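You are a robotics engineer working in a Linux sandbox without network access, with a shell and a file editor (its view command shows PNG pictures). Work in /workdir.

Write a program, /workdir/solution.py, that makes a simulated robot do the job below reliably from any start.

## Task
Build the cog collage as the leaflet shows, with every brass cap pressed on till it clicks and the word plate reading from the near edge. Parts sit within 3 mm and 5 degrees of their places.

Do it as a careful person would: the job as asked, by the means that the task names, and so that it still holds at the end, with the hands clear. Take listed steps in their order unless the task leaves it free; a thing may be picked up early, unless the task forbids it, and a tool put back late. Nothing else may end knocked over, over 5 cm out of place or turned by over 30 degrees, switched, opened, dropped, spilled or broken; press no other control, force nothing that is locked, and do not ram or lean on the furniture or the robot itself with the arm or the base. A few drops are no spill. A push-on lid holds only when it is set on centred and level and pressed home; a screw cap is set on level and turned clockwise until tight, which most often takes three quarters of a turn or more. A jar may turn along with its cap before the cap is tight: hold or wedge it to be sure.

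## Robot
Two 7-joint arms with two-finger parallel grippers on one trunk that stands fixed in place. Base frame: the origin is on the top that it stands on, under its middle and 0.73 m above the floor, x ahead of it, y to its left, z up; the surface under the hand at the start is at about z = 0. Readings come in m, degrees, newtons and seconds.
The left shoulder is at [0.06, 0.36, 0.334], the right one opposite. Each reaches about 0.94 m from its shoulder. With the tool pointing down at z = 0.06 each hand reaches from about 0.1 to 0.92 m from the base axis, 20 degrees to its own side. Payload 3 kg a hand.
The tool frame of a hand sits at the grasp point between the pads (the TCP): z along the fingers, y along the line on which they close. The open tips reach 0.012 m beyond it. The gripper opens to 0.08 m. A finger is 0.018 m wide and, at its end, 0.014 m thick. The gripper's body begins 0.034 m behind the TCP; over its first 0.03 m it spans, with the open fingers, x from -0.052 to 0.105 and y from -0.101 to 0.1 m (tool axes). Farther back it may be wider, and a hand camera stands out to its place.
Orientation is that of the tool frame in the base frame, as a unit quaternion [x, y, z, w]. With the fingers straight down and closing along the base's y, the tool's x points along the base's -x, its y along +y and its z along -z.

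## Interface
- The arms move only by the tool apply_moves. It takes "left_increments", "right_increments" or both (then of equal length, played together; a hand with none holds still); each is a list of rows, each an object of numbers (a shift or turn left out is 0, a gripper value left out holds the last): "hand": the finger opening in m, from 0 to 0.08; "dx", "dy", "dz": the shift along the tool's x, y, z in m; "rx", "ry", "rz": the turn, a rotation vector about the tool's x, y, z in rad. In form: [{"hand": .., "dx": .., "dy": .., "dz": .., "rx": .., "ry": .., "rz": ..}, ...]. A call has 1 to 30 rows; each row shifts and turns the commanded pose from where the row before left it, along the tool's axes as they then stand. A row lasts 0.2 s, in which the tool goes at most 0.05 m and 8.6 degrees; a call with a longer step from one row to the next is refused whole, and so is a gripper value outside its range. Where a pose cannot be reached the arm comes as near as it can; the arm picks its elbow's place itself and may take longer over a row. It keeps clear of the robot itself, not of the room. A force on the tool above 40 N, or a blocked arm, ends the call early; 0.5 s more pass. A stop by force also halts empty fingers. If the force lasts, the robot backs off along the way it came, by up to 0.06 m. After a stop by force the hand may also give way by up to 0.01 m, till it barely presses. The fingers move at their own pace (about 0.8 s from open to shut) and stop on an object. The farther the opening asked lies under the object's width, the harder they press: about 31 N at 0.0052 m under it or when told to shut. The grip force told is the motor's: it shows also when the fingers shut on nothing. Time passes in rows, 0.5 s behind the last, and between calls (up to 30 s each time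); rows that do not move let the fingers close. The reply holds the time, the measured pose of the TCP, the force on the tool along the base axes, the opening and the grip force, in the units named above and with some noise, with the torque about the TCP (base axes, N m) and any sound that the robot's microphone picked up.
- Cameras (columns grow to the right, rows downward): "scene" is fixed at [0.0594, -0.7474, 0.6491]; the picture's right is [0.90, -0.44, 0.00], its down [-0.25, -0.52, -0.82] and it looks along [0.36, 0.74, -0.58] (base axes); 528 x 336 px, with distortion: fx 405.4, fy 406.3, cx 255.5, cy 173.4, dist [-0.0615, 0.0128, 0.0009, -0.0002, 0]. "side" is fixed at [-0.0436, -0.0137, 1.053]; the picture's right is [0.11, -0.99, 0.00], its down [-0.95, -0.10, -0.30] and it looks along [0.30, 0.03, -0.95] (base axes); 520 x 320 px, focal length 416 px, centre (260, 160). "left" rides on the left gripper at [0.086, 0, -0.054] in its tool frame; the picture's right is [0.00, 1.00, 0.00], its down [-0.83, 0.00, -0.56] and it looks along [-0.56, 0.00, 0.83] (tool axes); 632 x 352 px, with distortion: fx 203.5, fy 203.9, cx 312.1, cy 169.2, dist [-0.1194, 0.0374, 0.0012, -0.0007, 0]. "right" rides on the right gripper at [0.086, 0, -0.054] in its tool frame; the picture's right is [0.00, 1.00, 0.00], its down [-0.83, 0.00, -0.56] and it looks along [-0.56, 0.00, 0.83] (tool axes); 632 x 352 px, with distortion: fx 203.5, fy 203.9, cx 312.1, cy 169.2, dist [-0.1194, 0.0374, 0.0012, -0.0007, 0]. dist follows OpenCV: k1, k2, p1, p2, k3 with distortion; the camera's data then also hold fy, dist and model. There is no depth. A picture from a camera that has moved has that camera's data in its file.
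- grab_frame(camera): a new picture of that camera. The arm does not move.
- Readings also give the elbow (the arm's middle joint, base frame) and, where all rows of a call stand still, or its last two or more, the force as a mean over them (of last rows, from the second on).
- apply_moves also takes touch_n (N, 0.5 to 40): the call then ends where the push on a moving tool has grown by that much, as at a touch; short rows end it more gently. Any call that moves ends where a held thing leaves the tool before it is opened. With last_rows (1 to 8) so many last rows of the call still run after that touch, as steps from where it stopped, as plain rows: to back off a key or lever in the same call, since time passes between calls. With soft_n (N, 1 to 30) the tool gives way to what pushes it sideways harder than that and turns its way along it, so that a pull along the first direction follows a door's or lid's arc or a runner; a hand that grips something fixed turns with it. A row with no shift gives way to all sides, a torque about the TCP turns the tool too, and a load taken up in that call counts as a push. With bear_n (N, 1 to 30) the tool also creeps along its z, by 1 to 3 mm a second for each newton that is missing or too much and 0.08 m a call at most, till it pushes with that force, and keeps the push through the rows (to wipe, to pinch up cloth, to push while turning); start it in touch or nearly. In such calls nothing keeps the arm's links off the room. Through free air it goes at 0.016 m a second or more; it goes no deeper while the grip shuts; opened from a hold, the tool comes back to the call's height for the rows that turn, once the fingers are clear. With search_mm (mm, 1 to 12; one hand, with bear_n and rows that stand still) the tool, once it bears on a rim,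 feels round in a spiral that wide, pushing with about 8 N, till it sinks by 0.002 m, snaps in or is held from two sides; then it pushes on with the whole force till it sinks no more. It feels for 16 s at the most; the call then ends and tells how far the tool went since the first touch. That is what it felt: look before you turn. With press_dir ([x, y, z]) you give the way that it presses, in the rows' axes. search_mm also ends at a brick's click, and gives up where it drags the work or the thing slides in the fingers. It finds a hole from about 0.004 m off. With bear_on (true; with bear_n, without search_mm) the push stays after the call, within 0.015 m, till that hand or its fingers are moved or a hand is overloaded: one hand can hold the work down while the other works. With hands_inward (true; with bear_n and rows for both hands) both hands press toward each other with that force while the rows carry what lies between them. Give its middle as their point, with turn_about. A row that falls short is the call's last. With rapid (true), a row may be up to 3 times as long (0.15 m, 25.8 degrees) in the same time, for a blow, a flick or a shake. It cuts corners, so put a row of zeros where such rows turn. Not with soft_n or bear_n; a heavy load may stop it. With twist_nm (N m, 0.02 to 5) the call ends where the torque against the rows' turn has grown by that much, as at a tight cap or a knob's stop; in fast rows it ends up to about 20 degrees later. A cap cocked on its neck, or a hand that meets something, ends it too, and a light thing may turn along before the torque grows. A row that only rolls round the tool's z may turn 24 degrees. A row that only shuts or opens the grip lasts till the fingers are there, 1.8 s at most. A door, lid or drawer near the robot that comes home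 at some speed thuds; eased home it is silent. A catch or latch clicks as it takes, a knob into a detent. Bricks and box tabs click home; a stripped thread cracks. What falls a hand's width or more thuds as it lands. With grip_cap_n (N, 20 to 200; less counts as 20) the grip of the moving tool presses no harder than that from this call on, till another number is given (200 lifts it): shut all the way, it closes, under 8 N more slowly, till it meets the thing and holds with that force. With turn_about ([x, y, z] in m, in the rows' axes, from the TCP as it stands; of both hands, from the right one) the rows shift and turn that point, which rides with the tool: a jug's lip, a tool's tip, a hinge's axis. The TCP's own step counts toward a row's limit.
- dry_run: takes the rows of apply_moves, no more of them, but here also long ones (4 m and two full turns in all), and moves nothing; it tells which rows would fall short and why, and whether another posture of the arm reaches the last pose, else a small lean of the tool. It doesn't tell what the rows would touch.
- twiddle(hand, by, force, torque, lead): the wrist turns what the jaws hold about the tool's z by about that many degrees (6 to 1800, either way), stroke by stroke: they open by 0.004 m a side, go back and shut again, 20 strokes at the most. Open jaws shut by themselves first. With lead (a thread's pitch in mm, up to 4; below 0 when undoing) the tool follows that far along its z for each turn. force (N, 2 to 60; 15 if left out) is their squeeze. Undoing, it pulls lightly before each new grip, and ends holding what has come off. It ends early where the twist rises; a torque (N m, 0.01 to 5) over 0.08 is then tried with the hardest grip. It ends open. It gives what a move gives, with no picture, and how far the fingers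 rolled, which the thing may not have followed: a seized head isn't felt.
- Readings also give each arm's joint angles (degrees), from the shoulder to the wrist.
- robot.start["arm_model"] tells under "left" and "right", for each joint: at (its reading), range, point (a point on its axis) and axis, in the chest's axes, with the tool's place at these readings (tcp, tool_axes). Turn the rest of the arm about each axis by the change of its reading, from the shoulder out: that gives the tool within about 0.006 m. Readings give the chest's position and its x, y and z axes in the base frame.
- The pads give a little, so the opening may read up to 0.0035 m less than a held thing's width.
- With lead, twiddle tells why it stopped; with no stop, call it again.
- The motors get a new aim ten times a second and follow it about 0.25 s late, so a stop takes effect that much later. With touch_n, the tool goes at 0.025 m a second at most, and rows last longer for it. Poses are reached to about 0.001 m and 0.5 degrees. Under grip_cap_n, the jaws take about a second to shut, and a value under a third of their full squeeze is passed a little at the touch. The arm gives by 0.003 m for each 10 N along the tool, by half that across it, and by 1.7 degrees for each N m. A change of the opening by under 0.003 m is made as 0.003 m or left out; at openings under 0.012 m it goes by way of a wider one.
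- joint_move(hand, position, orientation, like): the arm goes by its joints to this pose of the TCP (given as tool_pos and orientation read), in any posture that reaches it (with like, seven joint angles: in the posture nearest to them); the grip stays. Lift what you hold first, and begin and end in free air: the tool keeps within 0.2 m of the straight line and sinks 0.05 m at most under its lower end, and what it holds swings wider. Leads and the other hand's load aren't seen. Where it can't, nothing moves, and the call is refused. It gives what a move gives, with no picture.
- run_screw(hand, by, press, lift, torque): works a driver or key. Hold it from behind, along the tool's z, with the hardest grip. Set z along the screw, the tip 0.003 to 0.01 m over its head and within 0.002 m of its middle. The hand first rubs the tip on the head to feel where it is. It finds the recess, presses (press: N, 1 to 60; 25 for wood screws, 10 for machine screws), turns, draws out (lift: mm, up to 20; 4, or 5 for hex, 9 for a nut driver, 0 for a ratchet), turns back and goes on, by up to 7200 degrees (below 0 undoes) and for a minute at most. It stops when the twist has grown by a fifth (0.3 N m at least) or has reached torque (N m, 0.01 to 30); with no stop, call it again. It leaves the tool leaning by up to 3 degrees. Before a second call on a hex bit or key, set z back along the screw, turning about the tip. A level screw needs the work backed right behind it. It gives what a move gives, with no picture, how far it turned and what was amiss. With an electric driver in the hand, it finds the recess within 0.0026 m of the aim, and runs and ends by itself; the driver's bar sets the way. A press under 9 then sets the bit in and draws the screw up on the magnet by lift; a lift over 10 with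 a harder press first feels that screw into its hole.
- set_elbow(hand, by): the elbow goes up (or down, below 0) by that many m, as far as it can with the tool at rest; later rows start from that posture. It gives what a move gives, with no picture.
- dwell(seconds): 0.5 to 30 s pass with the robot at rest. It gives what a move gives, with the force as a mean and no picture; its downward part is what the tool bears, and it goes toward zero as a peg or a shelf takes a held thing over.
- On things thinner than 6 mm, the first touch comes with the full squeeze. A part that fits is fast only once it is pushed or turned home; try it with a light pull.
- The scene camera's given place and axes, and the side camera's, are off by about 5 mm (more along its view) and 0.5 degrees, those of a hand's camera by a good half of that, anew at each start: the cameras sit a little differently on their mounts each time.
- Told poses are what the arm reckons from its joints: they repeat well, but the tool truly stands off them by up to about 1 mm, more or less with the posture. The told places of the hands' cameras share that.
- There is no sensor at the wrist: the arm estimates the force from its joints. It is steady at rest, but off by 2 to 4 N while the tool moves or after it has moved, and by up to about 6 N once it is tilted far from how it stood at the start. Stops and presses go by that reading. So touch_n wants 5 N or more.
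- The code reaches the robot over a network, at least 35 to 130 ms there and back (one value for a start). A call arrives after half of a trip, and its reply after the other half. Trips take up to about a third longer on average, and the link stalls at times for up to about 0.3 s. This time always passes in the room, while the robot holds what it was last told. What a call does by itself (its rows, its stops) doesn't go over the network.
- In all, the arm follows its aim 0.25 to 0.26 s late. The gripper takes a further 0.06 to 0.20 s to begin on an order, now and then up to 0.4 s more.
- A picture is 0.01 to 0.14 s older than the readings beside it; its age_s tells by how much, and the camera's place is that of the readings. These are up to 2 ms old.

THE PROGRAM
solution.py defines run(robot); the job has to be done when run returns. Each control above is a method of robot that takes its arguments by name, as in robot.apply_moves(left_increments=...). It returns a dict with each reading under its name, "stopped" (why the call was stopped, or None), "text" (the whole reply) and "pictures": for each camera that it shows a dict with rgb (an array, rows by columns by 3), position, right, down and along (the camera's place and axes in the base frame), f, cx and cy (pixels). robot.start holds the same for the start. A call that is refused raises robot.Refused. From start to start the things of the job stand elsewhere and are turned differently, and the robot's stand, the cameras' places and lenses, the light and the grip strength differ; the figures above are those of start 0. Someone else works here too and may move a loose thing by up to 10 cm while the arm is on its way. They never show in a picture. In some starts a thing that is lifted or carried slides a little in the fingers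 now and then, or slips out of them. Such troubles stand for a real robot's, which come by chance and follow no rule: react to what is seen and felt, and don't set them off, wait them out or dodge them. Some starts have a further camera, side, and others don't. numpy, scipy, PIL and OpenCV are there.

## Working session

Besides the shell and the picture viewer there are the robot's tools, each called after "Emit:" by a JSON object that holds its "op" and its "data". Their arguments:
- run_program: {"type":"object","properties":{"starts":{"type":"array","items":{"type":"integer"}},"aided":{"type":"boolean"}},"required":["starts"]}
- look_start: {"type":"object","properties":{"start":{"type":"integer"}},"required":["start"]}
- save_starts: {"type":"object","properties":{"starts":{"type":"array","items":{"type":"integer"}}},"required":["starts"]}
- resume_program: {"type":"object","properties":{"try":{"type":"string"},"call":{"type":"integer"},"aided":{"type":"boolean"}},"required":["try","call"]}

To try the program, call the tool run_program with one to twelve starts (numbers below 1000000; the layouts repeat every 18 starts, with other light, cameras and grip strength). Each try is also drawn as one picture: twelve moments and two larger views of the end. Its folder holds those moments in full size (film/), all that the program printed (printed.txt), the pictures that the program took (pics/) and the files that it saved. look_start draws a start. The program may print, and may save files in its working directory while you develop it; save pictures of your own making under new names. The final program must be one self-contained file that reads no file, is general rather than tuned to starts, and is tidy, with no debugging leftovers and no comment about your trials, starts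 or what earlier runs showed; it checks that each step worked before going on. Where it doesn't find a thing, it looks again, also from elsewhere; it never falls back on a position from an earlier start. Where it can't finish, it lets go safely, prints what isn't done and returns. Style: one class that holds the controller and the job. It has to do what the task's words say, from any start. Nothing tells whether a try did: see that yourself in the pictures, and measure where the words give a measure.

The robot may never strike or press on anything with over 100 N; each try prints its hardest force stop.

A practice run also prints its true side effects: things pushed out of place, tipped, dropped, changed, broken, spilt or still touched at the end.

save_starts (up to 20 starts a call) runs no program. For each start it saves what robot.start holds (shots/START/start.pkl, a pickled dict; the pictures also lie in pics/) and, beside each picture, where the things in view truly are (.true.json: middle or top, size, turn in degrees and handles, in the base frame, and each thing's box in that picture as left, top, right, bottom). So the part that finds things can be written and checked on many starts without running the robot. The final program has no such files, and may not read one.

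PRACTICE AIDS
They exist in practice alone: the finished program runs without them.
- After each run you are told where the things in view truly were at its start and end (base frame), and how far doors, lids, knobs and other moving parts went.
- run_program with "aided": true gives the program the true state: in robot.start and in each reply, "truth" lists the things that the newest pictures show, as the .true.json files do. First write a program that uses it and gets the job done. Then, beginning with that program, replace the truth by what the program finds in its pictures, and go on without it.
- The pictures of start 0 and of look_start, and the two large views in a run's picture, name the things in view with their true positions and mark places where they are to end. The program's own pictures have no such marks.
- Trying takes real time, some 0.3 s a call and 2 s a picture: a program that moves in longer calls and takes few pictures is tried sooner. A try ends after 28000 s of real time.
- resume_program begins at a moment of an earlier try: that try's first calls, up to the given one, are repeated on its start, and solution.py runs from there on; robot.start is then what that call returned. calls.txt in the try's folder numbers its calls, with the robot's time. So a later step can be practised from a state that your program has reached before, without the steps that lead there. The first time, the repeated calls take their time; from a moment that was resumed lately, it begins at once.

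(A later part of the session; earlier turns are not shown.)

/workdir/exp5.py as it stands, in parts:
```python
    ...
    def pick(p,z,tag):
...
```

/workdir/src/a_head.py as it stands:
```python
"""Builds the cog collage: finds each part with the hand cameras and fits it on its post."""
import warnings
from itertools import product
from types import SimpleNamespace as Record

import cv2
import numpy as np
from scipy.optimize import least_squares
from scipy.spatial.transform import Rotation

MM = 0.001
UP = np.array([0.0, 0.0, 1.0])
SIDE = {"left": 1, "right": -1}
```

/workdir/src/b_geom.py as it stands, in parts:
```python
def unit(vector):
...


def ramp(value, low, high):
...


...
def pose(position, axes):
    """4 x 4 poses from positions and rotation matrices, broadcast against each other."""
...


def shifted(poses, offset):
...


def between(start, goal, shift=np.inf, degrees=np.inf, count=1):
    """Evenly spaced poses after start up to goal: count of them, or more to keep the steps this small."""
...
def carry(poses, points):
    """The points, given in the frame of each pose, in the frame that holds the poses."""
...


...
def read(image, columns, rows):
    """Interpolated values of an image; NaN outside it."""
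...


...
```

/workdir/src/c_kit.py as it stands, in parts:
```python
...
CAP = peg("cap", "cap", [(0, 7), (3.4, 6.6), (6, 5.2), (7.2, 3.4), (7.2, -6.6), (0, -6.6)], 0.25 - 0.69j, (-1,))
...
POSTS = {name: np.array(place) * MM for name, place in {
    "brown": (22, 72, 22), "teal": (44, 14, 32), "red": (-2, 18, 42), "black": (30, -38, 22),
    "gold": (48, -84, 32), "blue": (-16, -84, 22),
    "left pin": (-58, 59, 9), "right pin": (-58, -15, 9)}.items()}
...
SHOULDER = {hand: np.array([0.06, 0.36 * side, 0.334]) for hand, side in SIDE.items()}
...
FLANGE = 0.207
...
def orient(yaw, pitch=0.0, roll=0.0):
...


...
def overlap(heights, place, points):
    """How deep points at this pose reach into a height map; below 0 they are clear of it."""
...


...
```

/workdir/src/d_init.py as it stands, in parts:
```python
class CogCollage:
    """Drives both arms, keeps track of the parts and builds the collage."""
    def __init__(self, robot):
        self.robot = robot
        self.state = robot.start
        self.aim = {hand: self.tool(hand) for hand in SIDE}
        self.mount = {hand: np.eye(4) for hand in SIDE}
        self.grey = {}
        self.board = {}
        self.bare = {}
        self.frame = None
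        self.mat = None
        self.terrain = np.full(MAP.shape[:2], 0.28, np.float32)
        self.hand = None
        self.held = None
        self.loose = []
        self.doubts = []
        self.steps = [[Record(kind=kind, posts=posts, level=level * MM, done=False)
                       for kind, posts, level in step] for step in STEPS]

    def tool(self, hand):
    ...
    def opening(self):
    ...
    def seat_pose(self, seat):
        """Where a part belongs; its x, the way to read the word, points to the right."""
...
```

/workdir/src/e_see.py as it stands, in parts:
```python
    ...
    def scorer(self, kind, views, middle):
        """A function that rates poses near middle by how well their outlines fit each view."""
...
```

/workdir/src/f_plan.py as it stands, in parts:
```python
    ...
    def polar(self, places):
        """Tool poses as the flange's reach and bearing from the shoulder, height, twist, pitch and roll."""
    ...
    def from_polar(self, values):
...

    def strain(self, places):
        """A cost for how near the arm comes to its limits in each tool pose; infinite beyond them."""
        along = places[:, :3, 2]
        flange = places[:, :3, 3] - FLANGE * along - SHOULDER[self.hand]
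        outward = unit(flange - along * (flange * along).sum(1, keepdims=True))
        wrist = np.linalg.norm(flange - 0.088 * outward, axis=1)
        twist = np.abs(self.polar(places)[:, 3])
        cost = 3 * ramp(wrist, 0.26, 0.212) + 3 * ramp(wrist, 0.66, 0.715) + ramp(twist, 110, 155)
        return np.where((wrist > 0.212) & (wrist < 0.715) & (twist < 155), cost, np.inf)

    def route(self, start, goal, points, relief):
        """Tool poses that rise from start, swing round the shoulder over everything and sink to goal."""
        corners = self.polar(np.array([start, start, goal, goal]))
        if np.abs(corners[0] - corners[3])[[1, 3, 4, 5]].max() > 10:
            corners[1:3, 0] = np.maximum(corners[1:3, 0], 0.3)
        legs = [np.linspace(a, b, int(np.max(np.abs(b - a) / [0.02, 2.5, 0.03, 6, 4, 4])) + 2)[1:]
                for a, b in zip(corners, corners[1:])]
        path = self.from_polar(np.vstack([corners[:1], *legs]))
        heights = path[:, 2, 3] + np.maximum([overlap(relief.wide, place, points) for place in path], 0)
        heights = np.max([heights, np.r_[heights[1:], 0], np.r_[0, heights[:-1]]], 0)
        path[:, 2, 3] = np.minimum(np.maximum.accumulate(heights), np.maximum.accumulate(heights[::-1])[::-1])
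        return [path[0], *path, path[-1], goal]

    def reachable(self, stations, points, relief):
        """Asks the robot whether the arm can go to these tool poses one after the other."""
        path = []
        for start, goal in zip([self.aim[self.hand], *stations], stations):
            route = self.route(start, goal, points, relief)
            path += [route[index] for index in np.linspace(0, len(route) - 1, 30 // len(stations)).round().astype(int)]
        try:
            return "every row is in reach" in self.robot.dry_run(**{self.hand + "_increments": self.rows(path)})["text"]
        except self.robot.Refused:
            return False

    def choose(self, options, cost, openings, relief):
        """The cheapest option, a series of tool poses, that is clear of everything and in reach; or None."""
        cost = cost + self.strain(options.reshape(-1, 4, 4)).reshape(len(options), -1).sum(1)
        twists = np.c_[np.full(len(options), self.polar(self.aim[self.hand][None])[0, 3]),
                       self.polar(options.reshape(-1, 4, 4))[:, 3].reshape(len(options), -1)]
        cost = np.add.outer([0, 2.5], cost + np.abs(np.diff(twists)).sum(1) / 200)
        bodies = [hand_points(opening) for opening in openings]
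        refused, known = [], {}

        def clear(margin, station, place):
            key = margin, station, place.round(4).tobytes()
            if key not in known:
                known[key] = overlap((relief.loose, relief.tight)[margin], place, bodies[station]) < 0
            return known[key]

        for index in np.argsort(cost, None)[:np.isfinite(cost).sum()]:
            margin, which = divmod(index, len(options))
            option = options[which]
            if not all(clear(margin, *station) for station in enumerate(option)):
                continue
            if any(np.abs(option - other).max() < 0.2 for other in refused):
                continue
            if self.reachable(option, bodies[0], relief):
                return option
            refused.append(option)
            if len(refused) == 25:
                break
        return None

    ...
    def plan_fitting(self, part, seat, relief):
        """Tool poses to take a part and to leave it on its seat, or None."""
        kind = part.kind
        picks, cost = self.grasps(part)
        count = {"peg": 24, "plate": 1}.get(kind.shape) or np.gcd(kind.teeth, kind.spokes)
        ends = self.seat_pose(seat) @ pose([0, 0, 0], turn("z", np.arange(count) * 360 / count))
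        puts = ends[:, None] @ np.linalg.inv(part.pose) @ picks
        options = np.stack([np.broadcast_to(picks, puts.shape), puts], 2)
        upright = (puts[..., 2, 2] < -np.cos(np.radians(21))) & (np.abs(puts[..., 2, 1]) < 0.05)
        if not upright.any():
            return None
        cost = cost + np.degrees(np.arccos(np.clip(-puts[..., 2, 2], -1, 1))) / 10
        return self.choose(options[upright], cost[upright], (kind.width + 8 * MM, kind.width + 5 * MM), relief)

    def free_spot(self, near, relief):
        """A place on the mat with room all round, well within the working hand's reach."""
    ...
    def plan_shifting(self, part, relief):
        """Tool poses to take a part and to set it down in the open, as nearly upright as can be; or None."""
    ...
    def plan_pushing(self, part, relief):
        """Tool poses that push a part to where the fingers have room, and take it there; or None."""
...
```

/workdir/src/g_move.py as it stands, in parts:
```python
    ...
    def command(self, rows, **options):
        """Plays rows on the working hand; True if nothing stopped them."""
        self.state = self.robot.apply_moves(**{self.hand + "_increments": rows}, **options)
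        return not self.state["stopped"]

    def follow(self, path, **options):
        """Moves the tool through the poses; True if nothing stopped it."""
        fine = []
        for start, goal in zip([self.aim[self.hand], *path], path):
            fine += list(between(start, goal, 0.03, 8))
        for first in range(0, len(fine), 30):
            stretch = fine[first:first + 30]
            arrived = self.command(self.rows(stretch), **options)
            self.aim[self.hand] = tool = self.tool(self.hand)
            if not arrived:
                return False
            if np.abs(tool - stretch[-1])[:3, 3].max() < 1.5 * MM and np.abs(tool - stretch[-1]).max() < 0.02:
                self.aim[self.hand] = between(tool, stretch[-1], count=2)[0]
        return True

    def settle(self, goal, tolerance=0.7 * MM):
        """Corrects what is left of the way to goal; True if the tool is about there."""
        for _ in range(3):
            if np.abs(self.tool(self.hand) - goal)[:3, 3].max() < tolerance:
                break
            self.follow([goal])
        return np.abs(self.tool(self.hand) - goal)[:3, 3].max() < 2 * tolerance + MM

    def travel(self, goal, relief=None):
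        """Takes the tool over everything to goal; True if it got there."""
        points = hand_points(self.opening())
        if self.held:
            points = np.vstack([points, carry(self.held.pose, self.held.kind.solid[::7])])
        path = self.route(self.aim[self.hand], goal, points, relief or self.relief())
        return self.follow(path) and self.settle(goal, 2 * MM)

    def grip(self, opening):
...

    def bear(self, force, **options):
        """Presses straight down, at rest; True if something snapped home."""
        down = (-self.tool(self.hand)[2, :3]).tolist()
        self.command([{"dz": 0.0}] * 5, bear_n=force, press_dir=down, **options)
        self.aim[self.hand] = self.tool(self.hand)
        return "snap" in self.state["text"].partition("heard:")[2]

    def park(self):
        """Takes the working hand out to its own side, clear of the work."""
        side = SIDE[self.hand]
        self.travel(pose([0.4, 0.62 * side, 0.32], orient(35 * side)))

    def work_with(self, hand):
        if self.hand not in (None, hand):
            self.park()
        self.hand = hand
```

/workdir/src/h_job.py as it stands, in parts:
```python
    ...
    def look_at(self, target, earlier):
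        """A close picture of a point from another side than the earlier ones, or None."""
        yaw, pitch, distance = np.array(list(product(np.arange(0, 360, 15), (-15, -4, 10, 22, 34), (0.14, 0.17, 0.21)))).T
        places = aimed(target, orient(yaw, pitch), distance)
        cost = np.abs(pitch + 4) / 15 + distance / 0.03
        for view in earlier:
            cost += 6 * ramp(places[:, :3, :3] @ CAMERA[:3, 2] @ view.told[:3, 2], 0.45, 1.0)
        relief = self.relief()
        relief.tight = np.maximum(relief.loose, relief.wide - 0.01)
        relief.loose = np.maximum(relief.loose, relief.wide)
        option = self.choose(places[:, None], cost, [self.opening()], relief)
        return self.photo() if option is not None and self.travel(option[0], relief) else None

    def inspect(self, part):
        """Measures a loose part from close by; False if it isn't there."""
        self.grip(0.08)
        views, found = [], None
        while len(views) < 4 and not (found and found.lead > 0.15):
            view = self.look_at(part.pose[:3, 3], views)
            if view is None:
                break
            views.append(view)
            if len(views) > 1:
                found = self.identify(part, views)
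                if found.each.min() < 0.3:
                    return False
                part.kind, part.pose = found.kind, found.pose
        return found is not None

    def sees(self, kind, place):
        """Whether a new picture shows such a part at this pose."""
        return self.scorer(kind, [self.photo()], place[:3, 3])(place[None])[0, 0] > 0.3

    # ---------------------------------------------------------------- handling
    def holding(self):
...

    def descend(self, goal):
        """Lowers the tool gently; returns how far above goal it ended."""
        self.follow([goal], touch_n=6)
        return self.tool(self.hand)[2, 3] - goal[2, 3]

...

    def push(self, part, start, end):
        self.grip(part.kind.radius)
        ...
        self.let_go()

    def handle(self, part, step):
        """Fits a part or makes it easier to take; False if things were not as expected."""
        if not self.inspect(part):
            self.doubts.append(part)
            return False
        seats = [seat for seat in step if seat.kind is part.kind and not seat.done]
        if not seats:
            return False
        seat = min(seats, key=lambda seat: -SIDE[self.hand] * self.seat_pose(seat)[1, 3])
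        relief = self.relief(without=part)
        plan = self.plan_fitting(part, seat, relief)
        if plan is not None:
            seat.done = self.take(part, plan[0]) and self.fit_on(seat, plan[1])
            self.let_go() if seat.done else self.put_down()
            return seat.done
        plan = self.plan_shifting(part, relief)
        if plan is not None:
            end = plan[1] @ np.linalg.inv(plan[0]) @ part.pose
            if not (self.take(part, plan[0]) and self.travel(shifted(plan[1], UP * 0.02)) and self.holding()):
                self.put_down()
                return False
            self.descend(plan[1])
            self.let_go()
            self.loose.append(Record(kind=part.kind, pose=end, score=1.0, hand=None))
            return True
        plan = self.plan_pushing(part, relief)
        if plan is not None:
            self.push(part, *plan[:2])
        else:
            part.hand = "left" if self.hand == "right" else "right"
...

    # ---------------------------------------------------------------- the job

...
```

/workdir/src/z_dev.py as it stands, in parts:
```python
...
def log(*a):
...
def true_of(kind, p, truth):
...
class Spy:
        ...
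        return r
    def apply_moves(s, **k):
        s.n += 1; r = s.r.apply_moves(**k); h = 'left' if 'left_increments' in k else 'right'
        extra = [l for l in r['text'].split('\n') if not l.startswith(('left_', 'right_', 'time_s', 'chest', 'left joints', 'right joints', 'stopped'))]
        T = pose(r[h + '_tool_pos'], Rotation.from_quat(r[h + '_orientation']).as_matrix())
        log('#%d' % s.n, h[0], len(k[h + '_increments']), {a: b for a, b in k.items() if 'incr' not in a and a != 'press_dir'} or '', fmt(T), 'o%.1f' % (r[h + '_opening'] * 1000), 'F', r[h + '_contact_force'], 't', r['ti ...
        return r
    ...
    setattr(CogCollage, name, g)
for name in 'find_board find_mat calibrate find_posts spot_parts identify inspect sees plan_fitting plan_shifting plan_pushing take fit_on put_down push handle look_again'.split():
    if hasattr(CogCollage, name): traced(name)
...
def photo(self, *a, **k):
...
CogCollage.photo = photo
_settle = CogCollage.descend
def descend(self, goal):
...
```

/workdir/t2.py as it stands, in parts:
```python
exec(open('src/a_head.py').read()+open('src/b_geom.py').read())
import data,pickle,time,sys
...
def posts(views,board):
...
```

```bash
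cd /workdir; export OMP_NUM_THREADS=1
python - <<'E'
s=open('src/f_plan.py').read()
old=s[s.index("    def strain"):s.index("    def reachable")]
new='''    def strain(self, places):
        """A cost for how near the arm comes to its limits at and just above each tool pose; infinite beyond."""
        along = places[:, :3, 2]
        flange = places[:, :3, 3] - FLANGE * along - SHOULDER[self.hand]
        flange = np.array([flange, flange + UP * np.maximum(0.085 - places[:, 2:3, 3], 0)])
        outward = unit(flange - along * (flange * along).sum(-1, keepdims=True))
        wrist = np.linalg.norm(flange - 0.088 * outward, axis=-1)
        near, far, twist = wrist.min(0), wrist.max(0), np.abs(self.polar(places)[:, 3])
        cost = 12 * ramp(near, 0.27, 0.215) ** 2 + 3 * ramp(far, 0.66, 0.715) + 2 * ramp(twist, 100, 155)
        return np.where((near > 0.215) & (far < 0.715) & (twist < 155), cost, np.inf)

    def route(self, start, goal, points, relief):
        """Tool poses that rise from start, swing round the shoulder over everything and sink to goal."""
        corners = self.polar(np.array([start, start, goal, goal]))
        if np.abs(corners[0] - corners[3])[[1, 3, 4, 5]].max() > 10:
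            corners[1:3, 0] = np.maximum(corners[1:3, 0], 0.33)
        legs = [corners[:1]]
        for first, last in zip(corners, corners[1:]):
            reach, bearing, height, twist, pitch, roll = last - first
            count = max(np.hypot(reach, height) / 0.03, abs(bearing) / 3.5, np.linalg.norm([twist + bearing, pitch, roll]) / 7.5)
            legs.append(np.linspace(first, last, int(np.ceil(count)) + 1)[1:])
        path = self.from_polar(np.vstack(legs))
        heights = path[:, 2, 3] + np.maximum([overlap(relief.wide, place, points) for place in path], 0)
        heights = np.max([heights, np.r_[heights[1:], 0], np.r_[0, heights[:-1]]], 0)
        path[:, 2, 3] = np.minimum(np.maximum.accumulate(heights), np.maximum.accumulate(heights[::-1])[::-1])
        return [path[0], *path, goal]

'''
s=s.replace(old,new)
s=s.replace('''    def choose(self, options, cost, openings, relief):
        """The cheapest option, a series of tool poses, that is clear of everything and in reach; or None."""
        cost = cost + self.strain(options.reshape(-1, 4, 4)).reshape(len(options), -1).sum(1)
''','''    def choose(self, options, cost, openings, relief, limit=np.inf):
        """The cheapest option, a series of tool poses, that is clear of everything and in reach; or None."""
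        strain = self.strain(options.reshape(-1, 4, 4)).reshape(len(options), -1)
        cost = np.where(strain.max(1) < limit, cost + strain.sum(1), np.inf)
        for failed in self.failed:
            cost += 5 * (np.abs(options - failed).max((2, 3)).min(1) < 0.2) * (np.abs(options - failed)[..., 3].max(2).min(1) < 0.015)
''')
s=s.replace('''cost[upright], (kind.width + 8 * MM, kind.width + 5 * MM), relief)''','''cost[upright], (kind.width + 8 * MM, kind.width + 5 * MM), relief, 6)''')
open('src/f_plan.py','w').write(s)

s=open('src/d_init.py').read()
s=s.replace("        self.doubts = []\n","        self.doubts = []\n        self.failed = []\n        self.snapped = False\n")
open('src/d_init.py','w').write(s)

s=open('src/g_move.py').read()
s=s.replace('''        return not self.state["stopped"]
''','''        self.snapped |= "snap" in self.state["text"].partition("heard:")[2]
        return not self.state["stopped"]
''')
s=s.replace("def follow(self, path, **options):","def follow(self, path, stride=0.045, **options):").replace("between(start, goal, 0.03, 8)","between(start, goal, stride, 8.4)")
s=s.replace('''        return self.follow(path) and self.settle(goal, 2 * MM)
''','''        return self.follow(path[:-1]) and self.settle(path[-2], 2 * MM) and self.settle(goal, 2 * MM)
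''')
s=s.replace('''            self.follow([goal])
        return np''','''            if not self.follow([goal], 0.025):
                return False
        return np''')
old=s[s.index("    def bear"):s.index("    def work_with")]
new='''    def bear(self, force, **options):
        """Presses straight down, at rest."""
        self.command([{"dz": 0.0}] * 5, bear_n=force, press_dir=(-self.tool(self.hand)[2, :3]).tolist(), **options)
        self.aim[self.hand] = self.tool(self.hand)

    def contorted(self):
        return abs(self.state[self.hand + "_joint angles"][2]) > 55

    def park(self):
        """Takes the working hand out to its own side, clear of the work, with the elbow up."""
        hand, side = self.hand, SIDE[self.hand]
        rest = pose([0.4, 0.62 * side, 0.32], orient(35 * side))
        self.travel(rest)
        if self.contorted() and self.tool(hand)[2, 3] > 0.25:
            with suppress(self.robot.Refused):
                self.state = self.robot.joint_move(
                    hand=hand, position=rest[:3, 3].tolist(), like=[35 * side, 10, 0, 130, 0, 40, 0],
                    orientation=Rotation.from_matrix(rest[:3, :3]).as_quat().tolist())
                self.aim[hand] = self.tool(hand)

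'''
s=s.replace(old,new)
s=s.replace('''        if self.hand not in (None, hand):
''','''        if self.hand != hand or self.contorted():
''')
open('src/g_move.py','w').write(s)
s=open('src/a_head.py').read()
s=s.replace("from itertools","from contextlib import suppress\nfrom itertools")
open('src/a_head.py','w').write(s)

s=open('src/h_job.py').read()
old=s[s.index("    def descend"):s.index("    def push")]
new='''    def above(self, goal):
        return self.tool(self.hand)[2, 3] - goal[2, 3]

    def descend(self, goal):
        """Lowers the tool gently until it touches; returns how far above goal it ended."""
        self.follow([goal], 3 * MM, touch_n=6)
        return self.above(goal)

    def take(self, part, pick):
        """Grips a part and lifts it; True if it came along."""
        near = shifted(pick, 0.022 * unit(UP - pick[2, 1] * pick[:3, 1]))
        if self.travel(shifted(pick, UP * 0.055)) and self.sees(part.kind, part.pose):
            self.grip(part.kind.width + 8 * MM)
            if self.follow([near], touch_n=8) and self.settle(near) and self.descend(pick) < 2.5 * MM:
                self.grip(0)
                self.held = Record(kind=part.kind, pose=np.linalg.inv(self.tool(self.hand)) @ part.pose, width=self.opening())
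                self.held.pose[1, 3] = 0
                if self.holding() and self.follow([near], 0.015) and self.holding():
                    self.loose = [other for other in self.loose if other is not part]
                    return True
        self.failed.append(pick)
        self.let_go()
        return False

    def let_go(self):
        """Opens the fingers a little and draws them up."""
        if self.held:
            self.grip(max(self.opening() + 6 * MM, self.held.kind.width))
            self.held = None
        self.settle(shifted(self.tool(self.hand), UP * 0.03), 2 * MM)

    def put_down(self, goal=None):
        """Sets down what the fingers hold, on a free part of the mat; False if they have lost it."""
        relief, held = self.relief(), self.held
        if goal is None:
            place = self.aim[self.hand] @ held.pose
            foot = [*place[:2, 3], carry(place, held.kind.solid)[:, 2].min()]
            goal = shifted(self.aim[self.hand], self.free_spot(place[:3, 3], relief) - foot)
        if self.opening() > 5 * MM:
            self.travel(shifted(goal, UP * 0.015), relief)
            self.descend(shifted(self.aim[self.hand], -UP * (self.above(goal) + MM)))
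        there = self.opening() > 5 * MM
        if there:
            self.loose.append(Record(kind=held.kind, pose=self.tool(self.hand) @ held.pose, score=1.0, hand=None))
        self.let_go()
        return there

    def fit_on(self, seat, put):
        """Lowers the held part over its post, feeling for it if need be; True if it went on."""
        put = shifted(put, self.seat_pose(seat)[:3, 3] - (put @ self.held.pose)[:3, 3])
        over = shifted(put, UP * (POSTS[seat.posts[0]][2] - seat.level + 5 * MM))
        self.snapped = False
        if not self.travel(over):
            return False
        for width in (4, 7):
            if not (self.settle(over) and self.holding()):
                return False
            self.descend(shifted(put, -UP * MM))
            if seat.kind is CAP:
                self.bear(12)
                if not self.snapped and self.above(put) > 4 * MM:
                    self.bear(12, search_mm=width)
                if not self.snapped and self.above(put) < 4 * MM:
                    self.bear(22)
            elif self.above(put) > 2 * MM:
                self.bear(8, search_mm=width)
            if self.snapped or self.above(put) < 4 * MM:
                return self.holding()
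        return False

'''
s=s.replace(old,new)
old=s[s.index("    def handle"):s.index("    # ---------------------------------------------------------------- the job")]
new='''    def handle(self, part, step):
        """Fits a part, or makes it easier to take; False if the parts have to be looked for again."""
        found = self.inspect(part)
        if found is False:
            self.doubts.append(part)
            return False
        seats = [seat for seat in step if seat.kind is part.kind and not seat.done]
        if not seats:
            return False
        seat = max(seats, key=lambda seat: SIDE[self.hand] * self.seat_pose(seat)[1, 3])
        relief = self.relief(without=part)
        if found and (plan := self.plan_fitting(part, seat, relief)) is not None:
            if self.take(part, plan[0]):
                if not self.fit_on(seat, plan[1]):
                    return self.put_down()
                self.let_go()
                seat.done = True
                self.travel(shifted(plan[1], UP * 0.055))
                self.sees(seat.kind, self.seat_pose(seat))
        elif found and (plan := self.plan_shifting(part, relief)) is not None:
            if self.take(part, plan[0]):
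                return self.put_down(plan[1])
        elif found and (plan := self.plan_pushing(part, relief)) is not None:
            self.push(part, *plan[:2])
        else:
            part.hand = "left" if self.hand == "right" else "right"
        return True

'''
s=s.replace(old,new)
s=s.replace('''"""Measures a loose part from close by; False if it isn't there."""''','''"""Measures a loose part from close by; False if it isn't there, None if this hand can't see it."""''')
s=s.replace("        return found is not None\n","        return found and True\n")
s=s.replace('''        return self.photo() if option is not None and self.travel(option[0], relief) else None''','''        if option is None:
            return None
        if not self.travel(option[0], relief):
            self.failed.append(option[0])
        return self.photo()''')
open('src/h_job.py','w').write(s)
s=open('src/z_dev.py').read()
s=s.replace('''    def apply_moves(s, **k):
''','''    def joint_move(s, **k):
        s.n += 1; r = s.r.joint_move(**k); log('#%d JOINT' % s.n, r[k['hand'] + '_joint angles'], r['stopped'] or ''); return r
    def apply_moves(s, **k):
        if s.t > 1700 or s.stops > 2: raise RuntimeError('dev guard')
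''').replace("s.n = 0","s.n = s.t = s.stops = 0")
s=s.replace("        T = pose(r[h + '_tool_pos']","        s.t = r['time_s']; s.stops += 'its limit' in (r['stopped'] or ''); extra = [e[:150] for e in extra if not e.startswith('stops so far')]\n        T = pose(r[h + '_tool_pos']")
s=s.replace("('STOP ' + r['stopped'][:110]) if r['stopped'] else ''","('touch' if 'as much as was asked' in r['stopped'] else 'sank' if 'it sank' in r['stopped'] else 'STOP ' + r['stopped'][:130]) if r['stopped'] else ''")
s=s.replace("'F', r[h + '_contact_force'],","'F', r[h + '_contact_force'], 'q3,4', r[h + '_joint angles'][2:4],")
s=s.replace('''_settle = CogCollage.descend''','''def sees(self, kind, place):
    v = self.scorer(kind, [self.photo()], place[:3, 3])(place[None])[0, 0]; log('sees', kind.name, '%.2f' % v, true_of(kind, place, TRUTH[0])); return v > 0.3
CogCollage.sees = sees
_settle = CogCollage.descend''').replace(" inspect sees "," inspect ")
open('src/z_dev.py','w').write(s)
E
(python t9.py 1 2 3 4 5 6 7 8 9 > o1.txt 2>&1 &) ; python t9.py 0 10 11 12 13 14 15 16 17 > o2.txt 2>&1; sleep 20; cat o1.txt o2.txt | grep -v plate | cut -c1-150 | grep -v '^  [0-9]*s$' | tr '\n' ' '; ./mk.sh
```

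```text
start 1 16 start 2 16 start 3 16 start 4 16 start 5 16   push l capP(172.0 376.0 7.0|yaw4 tilt0) s1 None   fit r capP(172.0 376.0 7.0|yaw4 tilt0) s1 [T(174.2 376.0 16.6|180 -18 0) T(334.2 61.3 54.9|161 -18 0)] start 6 16 start 7 16 start 8 16 start 9 16 start 0 16 start 10 16 start 11 16 start 12 16 start 13 16   push l capP(154.0 286.0 7.0|yaw92 tilt89) s1 None   shift r capP(154.0 286.0 7.0|yaw92 tilt89) s1 [T(156.2 286.1 15.9|-178 -18 0) T(356.6 -214.8 27.2|120 -25 0)] P(355.0 -212.0 18.7|yaw112 tilt89) start 14 16   push l capP(186.0 404.0 7.0|yaw130 tilt0) s1 None   push r capP(186.0 404.0 7.0|yaw130 tilt0) s1 None   push l capP(186.0 404.0 7.0|yaw130 tilt0) s1 None   push r capP(186.0 404.0 7.0|yaw130 tilt0) s1 None   push l capP(186.0 404.0 7.0|yaw130 tilt0) s1 None start 15 16 start 16 16 start 17 16 1261 solution.py
```

```bash
cd /workdir && ls && wc -l src/* && cat mk.sh && cat src/a_head.py src/b_geom.py src/c_kit.py src/d_init.py
```

```text
base.py
base2.py
cal.pkl
cal0.py
cal1.py
cal2.py
cal_7_left.pkl
cal_7_right.pkl
cal_8_left.pkl
cal_8_right.pkl
col.pkl
data.py
exp1.py
exp2.py
exp3.py
exp4.py
exp5.py
exp6.py
exp7.py
kin.py
mk.sh
mont.py
o1.txt
o2.txt
off.py
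pics
prof
runs
shots
solution.py
src
start0
t1.py
t2.py
t3.py
t4.py
t5.py
t6.py
t7.py
t8.py
t9.py
truth.py
v
   14 src/a_head.py
  128 src/b_geom.py
  154 src/c_kit.py
   39 src/d_init.py
  325 src/e_see.py
  191 src/f_plan.py
   74 src/g_move.py
  247 src/h_job.py
   89 src/z_dev.py
 1261 total
#!/bin/sh
cd /workdir
if [ "$1" = final ]; then cat src/[a-y]_*.py > solution.py; else cat src/[a-z]_*.py > solution.py; fi
python -c "import ast;ast.parse(open('solution.py').read())" && wc -l solution.py
"""Builds the cog collage: finds each part with the hand cameras and fits it on its post."""
import warnings
from contextlib import suppress
from itertools import product
from types import SimpleNamespace as Record

import cv2
import numpy as np
from scipy.optimize import least_squares
from scipy.spatial.transform import Rotation

MM = 0.001
UP = np.array([0.0, 0.0, 1.0])
SIDE = {"left": 1, "right": -1}


def unit(vector):
    return vector / np.linalg.norm(vector, axis=-1, keepdims=True)


def ramp(value, low, high):
    return np.clip((value - low) / (high - low), 0.0, 1.0)


def wrap(degrees, period=360.0):
    return (degrees + period / 2) % period - period / 2


def turn(axes, *degrees):
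    """Rotation matrices from Euler angles, which may be arrays."""
    angles = np.stack(np.broadcast_arrays(*degrees), -1)
    flat = Rotation.from_euler(axes, angles.reshape(-1, len(degrees)), degrees=True).as_matrix()
    return flat.reshape(angles.shape[:-1] + (3, 3))


def pose(position, axes):
    """4 x 4 poses from positions and rotation matrices, broadcast against each other."""
    position, axes = np.asarray(position, float), np.asarray(axes, float)
    out = np.zeros(np.broadcast_shapes(position.shape[:-1], axes.shape[:-2]) + (4, 4))
    out[..., :3, :3], out[..., :3, 3], out[..., 3, 3] = axes, position, 1.0
    return out


def shifted(poses, offset):
    return pose(poses[..., :3, 3] + offset, poses[..., :3, :3])


def between(start, goal, shift=np.inf, degrees=np.inf, count=1):
    """Evenly spaced poses after start up to goal: count of them, or more to keep the steps this small."""
    way = goal[:3, 3] - start[:3, 3]
    angle = Rotation.from_matrix(goal[:3, :3] @ start[:3, :3].T).as_rotvec(degrees=True)
    count = int(np.ceil(max(count, np.linalg.norm(way) / shift, np.linalg.norm(angle) / degrees)))
    share = np.arange(1, count + 1)[:, None] / count
    return pose(start[:3, 3] + share * way, Rotation.from_rotvec(share * angle, degrees=True).as_matrix() @ start[:3, :3])


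def carry(poses, points):
    """The points, given in the frame of each pose, in the frame that holds the poses."""
    return points @ np.swapaxes(poses[..., :3, :3], -1, -2) + poses[..., None, :3, 3]


def grid(xs, ys, z=0.0):
    return np.stack(np.broadcast_arrays(xs[:, None], ys[None, :], z), -1)


def blur(image, sigma):
    """Gaussian blur that skips missing pixels."""
    known = np.isfinite(image).astype(np.float32)
    total = cv2.GaussianBlur(np.nan_to_num(image).astype(np.float32), (0, 0), sigma)
    return total / np.maximum(cv2.GaussianBlur(known, (0, 0), sigma), 1e-3)


def median(stack):
    """The median along the first axis, skipping missing values."""
    ordered, count = np.sort(stack, 0), np.isfinite(stack).sum(0, keepdims=True)
    return sum(np.take_along_axis(ordered, index // 2, 0)[0] for index in (count - 1, count)) / 2


def read(image, columns, rows):
    """Interpolated values of an image; NaN outside it."""
    return cv2.remap(image, columns.astype(np.float32), rows.astype(np.float32),
                     cv2.INTER_LINEAR, borderValue=(np.nan,) * 4)


def project(view, points):
    local = np.float32(points - view.camera[:3, 3]).reshape(-1, 3) @ np.float32(view.camera[:3, :3])
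    x, y, depth = local.T.reshape((3,) + points.shape[:-1])
    depth = np.maximum(depth, 0.3 * np.hypot(x, y))
    x, y = x / depth, y / depth
    fx, fy, cx, cy, k1, k2, p1, p2, k3 = view.lens
    r2 = x * x + y * y
    radial = 1 + r2 * (k1 + r2 * (k2 + r2 * k3))
    return (fx * (x * radial + 2 * p1 * x * y + p2 * (r2 + 2 * x * x)) + cx,
            fy * (y * radial + 2 * p2 * x * y + p1 * (r2 + 2 * y * y)) + cy)


def sample(view, points):
    """Log colours of a view where the points appear in it; NaN where they are hidden."""
    return read(view.colour, *project(view, points))


def on_level(eye, points, level):
    """Where the lines of sight through the points meet a level plane."""
    sight = points - eye
    return eye + sight * (level - eye[2]) / np.minimum(sight[..., 2:], -1e-6)


def climb(score, start, spread, rounds, samples=120):
    """Maximises score(candidates, progress) by sampling round the best candidates so far."""
    random = np.random.default_rng(0)
    mean, shape = np.array(start, float), np.diag(np.square(spread))
    for step in range(rounds):
        trial = random.multivariate_normal(mean, shape, samples)
        best = trial[np.argsort(-score(trial, step / (rounds - 1)))[:samples // 8]]
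        shape = 0.3 * shape + 0.7 * (best - mean).T @ (best - mean) / len(best)
        mean = best.mean(0)
    return mean


def tilting(start, end):
    """The smallest rotation that takes one direction to another."""
    axis = np.cross(start, end)
    angle = np.arctan2(np.linalg.norm(axis), start @ end)
    return Rotation.from_rotvec(unit(axis + 1e-12) * angle).as_matrix()


def steepness(views, points):
    """Weights that favour near views which look straight down on the points."""
    sights = [np.float32(points - view.camera[:3, 3]) for view in views]
    return np.array([(sight[..., 2] / np.einsum("...i,...i", sight, sight)) ** 4 for sight in sights])


def blend(images, weights):
    return np.nansum(images * weights, 0) / (np.isfinite(images) * weights).sum(0)


def lighting(difference):
    """The smooth part of the difference between two pictures of the same surface."""
    coarse = difference[::4, ::4]
    level = np.nan_to_num(median(coarse.reshape(-1, 3)))
    rest = np.where(np.abs(coarse - level)[..., 2:] < 0.25, coarse - level, np.nan)
    return level + cv2.resize(blur(rest, 4), difference.shape[1::-1])


def circle(radius, height, count):
    angle = np.linspace(0, 2 * np.pi, count, endpoint=False)
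    return np.stack([radius * np.cos(angle), radius * np.sin(angle), height + 0 * angle], -1) * MM


def lathe(profile, step):
    """Points on the surface that (radius, height) corners in mm sweep about z."""
    rings = np.vstack([np.linspace(a, b, int(np.hypot(*np.subtract(b, a)) / step) + 2)
                       for a, b in zip(profile, profile[1:])])
    return np.vstack([circle(radius, z, int(6.3 * radius / step) + 1) for radius, z in rings])


def box(xs, ys, zs, step):
    """Points on the faces of a box whose limits are given in mm."""
    ticks = [np.linspace(low, high, int((high - low) / step) + 2) for low, high in (xs, ys, zs)]
    points = np.stack(np.meshgrid(*ticks), -1).reshape(-1, 3)
    return points[((points == points.min(0)) | (points == points.max(0))).any(1)] * MM


# Each kind of part is described about its middle, with z along its hole.  tint is its hue as
# log(red / green) + j log(blue / green), None for black; width is what the fingers hold, and
# they may reach down to floor.
def cog(name, radius, teeth, spokes, tint):
    faces = (-3,) if tint else (-3, -7)
    return Record(
        name=name + " cog", family=name + " cog", shape="cog", tint=tint, teeth=teeth,
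        spokes=spokes, radius=radius * MM, half=7 * MM, fringe=1.7 * MM, width=19.5 * MM,
        floor=-3 * MM, holes=(),
        outline=np.vstack([circle(radius, z, 48) for z in faces]),
        solid=lathe([(0, 7), (10, 7), (10, -3), (radius + 2, -3), (radius + 2, -7)], 0.7))


def peg(name, family, profile, tint, holes):
    radius, half = np.max(profile, 0)
    return Record(
        name=name, family=family, shape="peg", tint=tint, radius=radius * MM, half=half * MM,
        fringe=0.0, width=2 * max(radius, half) * MM, floor=-half * MM, holes=holes,
        outline=np.vstack([circle(r, z, 24 if r else 1) for r, z in profile]),
        solid=lathe(profile, 0.7))


BLUE = cog("blue", 21, 12, 0, -0.27 + 0.28j)
BLACK = cog("black", 33, 20, 5, None)
BROWN = cog("brown", 41, 24, 6, 0.47 - 0.33j)
GOLD = cog("gold", 23, 14, 0, 0.28 - 0.74j)
TEAL = cog("teal", 28, 16, 4, -0.38 - 0.09j)
RED = cog("red", 28, 16, 6, 0.82 - 0.10j)
SHORT = peg("short spacer", "spacer", [(0, 5), (8, 5), (8, -5), (0, -5)], 0.19 - 0.3j, (1, -1))
TALL = peg("tall spacer", "spacer", [(0, 10), (8, 10), (8, -10), (0, -10)], 0.19 - 0.3j, (1, -1))
CAP = peg("cap", "cap", [(0, 7), (3.4, 6.6), (6, 5.2), (7.2, 3.4), (7.2, -6.6), (0, -6.6)], 0.25 - 0.69j, (-1,))
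PLATE = Record(
    name="word plate", family="word plate", shape="plate", tint=None, radius=46 * MM,
    half=4.5 * MM, fringe=0.0, width=22 * MM, floor=-4.5 * MM, holes=(),
    outline=box((-45, 45), (-11, 11), (-4.5, 4.5), 99), solid=box((-45, 45), (-11, 11), (-4.5, 4.5), 0.7))
WORD = np.array([[dot == "#" for dot in row] for row in (
    "...######..###...##..#######..###...#####....###...##...#####.",
    "..###...#..###...##..###.###..###..###..###..###...##..##...#.",
    ".###.......###...##..###.###..###.###....###.###...##..###....",
    ".###.......###...##..######...###.###....###.###...##...####..",
    ".###.......###...##..######...###.###....###.###...##.....###.",
    ".###.......###...##..###.###..###.###....###.###...##......##.",
    "..###...#..####..##..###..###.###..###..###..####..##..#...##.",
    "...######...######...###..###.###....#####....######...#####..")], float)

# The board as the leaflet draws it, in mm from the middle of its top: x away from the near edge,
# y to the left.  Posts and pins are (x, y, height).
BOARD_SIZE = np.array([170, 250, 12]) * MM
POSTS = {name: np.array(place) * MM for name, place in {
    "brown": (22, 72, 22), "teal": (44, 14, 32), "red": (-2, 18, 42), "black": (30, -38, 22),
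    "gold": (48, -84, 32), "blue": (-16, -84, 22),
    "left pin": (-58, 59, 9), "right pin": (-58, -15, 9)}.items()}
LEAFLET_WIDTH, LEAFLET_HEIGHT, LEAFLET_SLOPE = 0.42, 0.27, np.tan(np.radians(60))

# The leaflet's steps; each seat is (kind, its posts, height of its underside in mm).
STEPS = (
    [(BLUE, ["blue"], 0), (BLACK, ["black"], 0), (BROWN, ["brown"], 0)],
    [(SHORT, ["teal"], 0), (SHORT, ["gold"], 0), (TALL, ["red"], 0)],
    [(GOLD, ["gold"], 10), (TEAL, ["teal"], 10)],
    [(RED, ["red"], 20)],
    [(CAP, [post], POSTS[post][2] / MM - 7) for post in POSTS if "pin" not in post],
    [(PLATE, ["left pin", "right pin"], 0)])

# The robot.  Tool orientations are DOWN turned by yaw, then pitched and rolled.
DOWN = np.diag([-1.0, 1.0, -1.0])
SHOULDER = {hand: np.array([0.06, 0.36 * side, 0.334]) for hand, side in SIDE.items()}
CAMERA = pose([0.086, 0, -0.054], turn("y", -34.23) @ turn("z", 90))
FLANGE = 0.207
PITCHES = (-25, -18, -10, 0, 10, 20, 30, 38, 45)
HAND_BODY = np.vstack([
    box((-22, 22), (-101, 101), (-60, -34), 5), box((-32, 32), (-103, 101), (-160, -60), 12),
    box((-52, -25), (-20, 20), (-85, -41), 6), box((70, 112), (-25, 25), (-88, -48), 6),
    box((-45, 45), (-45, 45), (-260, -105), 15)])
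FINGER = box((-9, 9), (0, 14), (-34, 12), 2.5)
FINGER[:, :2] *= 1 + ramp(FINGER[:, 2:], 12 * MM, -22 * MM) * [0.22, 0.86]
MAP = grid(np.arange(-0.1, 0.8, MM), np.arange(-0.8, 0.8, MM))


def orient(yaw, pitch=0.0, roll=0.0):
    return DOWN @ turn("ZYX", -np.asarray(yaw, float), pitch, roll)


def aimed(target, axes, distance):
    """Tool poses from which the camera has the target in the middle of its picture."""
    return pose(target - axes @ CAMERA[:3, 3] - (axes @ CAMERA[:3, 2]) * np.asarray(distance)[..., None], axes)


def hand_points(opening):
    finger = FINGER + [0, opening / 2, 0]
    return np.vstack([finger, finger * [1, -1, 1], HAND_BODY])


def cells(points):
    """The indices of points in a height map."""
    index = np.clip((points[..., :2] - MAP[0, 0, :2]) / MM + 0.5, 0, np.array(MAP.shape[:2]) - 1).astype(int)
    return index[..., 0], index[..., 1]


def overlap(heights, place, points):
    """How deep points at this pose reach into a height map; below 0 they are clear of it."""
    points = carry(place, points)
    return (heights[cells(points)] - points[:, 2]).max()


def alignment(kind, axes, axis):
    """The cosine between axes of a part; a spacer is the same either way up."""
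    return np.abs(axes @ axis) if len(kind.holes) == 2 else axes @ axis


def likeness(kind, look):
    """How much each pixel looks like this kind of part, from 0 to 1."""
    if kind.tint:
        tint = look.tint / kind.tint
        like = ramp(tint.real - 2 * np.maximum(np.abs(tint.imag) - 0.12, 0), 0.25, 0.75)
        if kind.family == "spacer":
            like *= ramp(tint.real, 1.9, 1.5)
    else:
        like = ramp(-look.light, 0.15, 0.6) * ramp(np.abs(look.tint), 0.4, 0.25)
        if kind is PLATE:
            like = np.maximum(like, ramp(-look.tint.imag, 0.08, 0.2) * ramp(np.abs(look.tint), 0.6, 0.45))
    return like * look.new


def stencil(kind, yaw, step):
    """A filter that answers 1 to a part's footprint standing alone."""
    ticks = np.arange(-int(kind.radius / step) - 5, int(kind.radius / step) + 6) * step
    local = grid(ticks, ticks) @ turn("z", yaw)
    if kind is PLATE:
        depth = (PLATE.outline.max(0) - np.abs(local))[..., :2].min(-1)
    else:
        depth = kind.radius - np.linalg.norm(local, axis=-1)
    inside, outside = (depth > MM) & (depth < 9 * MM), (depth < -4 * MM) & (depth > -9 * MM)
    return np.float32(inside / inside.sum() - outside / outside.sum())


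class CogCollage:
    """Drives both arms, keeps track of the parts and builds the collage."""

    def __init__(self, robot):
        self.robot = robot
        self.state = robot.start
        self.aim = {hand: self.tool(hand) for hand in SIDE}
        self.mount = {hand: np.eye(4) for hand in SIDE}
        self.grey = {}
        self.board = {}
        self.bare = {}
        self.frame = None
        self.mat = None
        self.terrain = np.full(MAP.shape[:2], 0.28, np.float32)
        self.hand = None
        self.held = None
        self.loose = []
        self.doubts = []
        self.failed = []
        self.snapped = False
        self.steps = [[Record(kind=kind, posts=posts, level=level * MM, done=False)
                       for kind, posts, level in step] for step in STEPS]

    def tool(self, hand):
        axes = Rotation.from_quat(self.state[hand + "_orientation"]).as_matrix()
        return pose(self.state[hand + "_tool_pos"], axes)

    def opening(self):
        return self.state[self.hand + "_opening"]

    def seats(self, done):
        return [seat for step in self.steps for seat in step if seat.done == done]

    def seat_pose(self, seat):
        """Where a part belongs; its x, the way to read the word, points to the right."""
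        x, y, _ = np.mean([POSTS[post] for post in seat.posts], 0)
        return self.board[self.hand] @ pose([x, y, seat.level + seat.kind.half], turn("z", -90))
```

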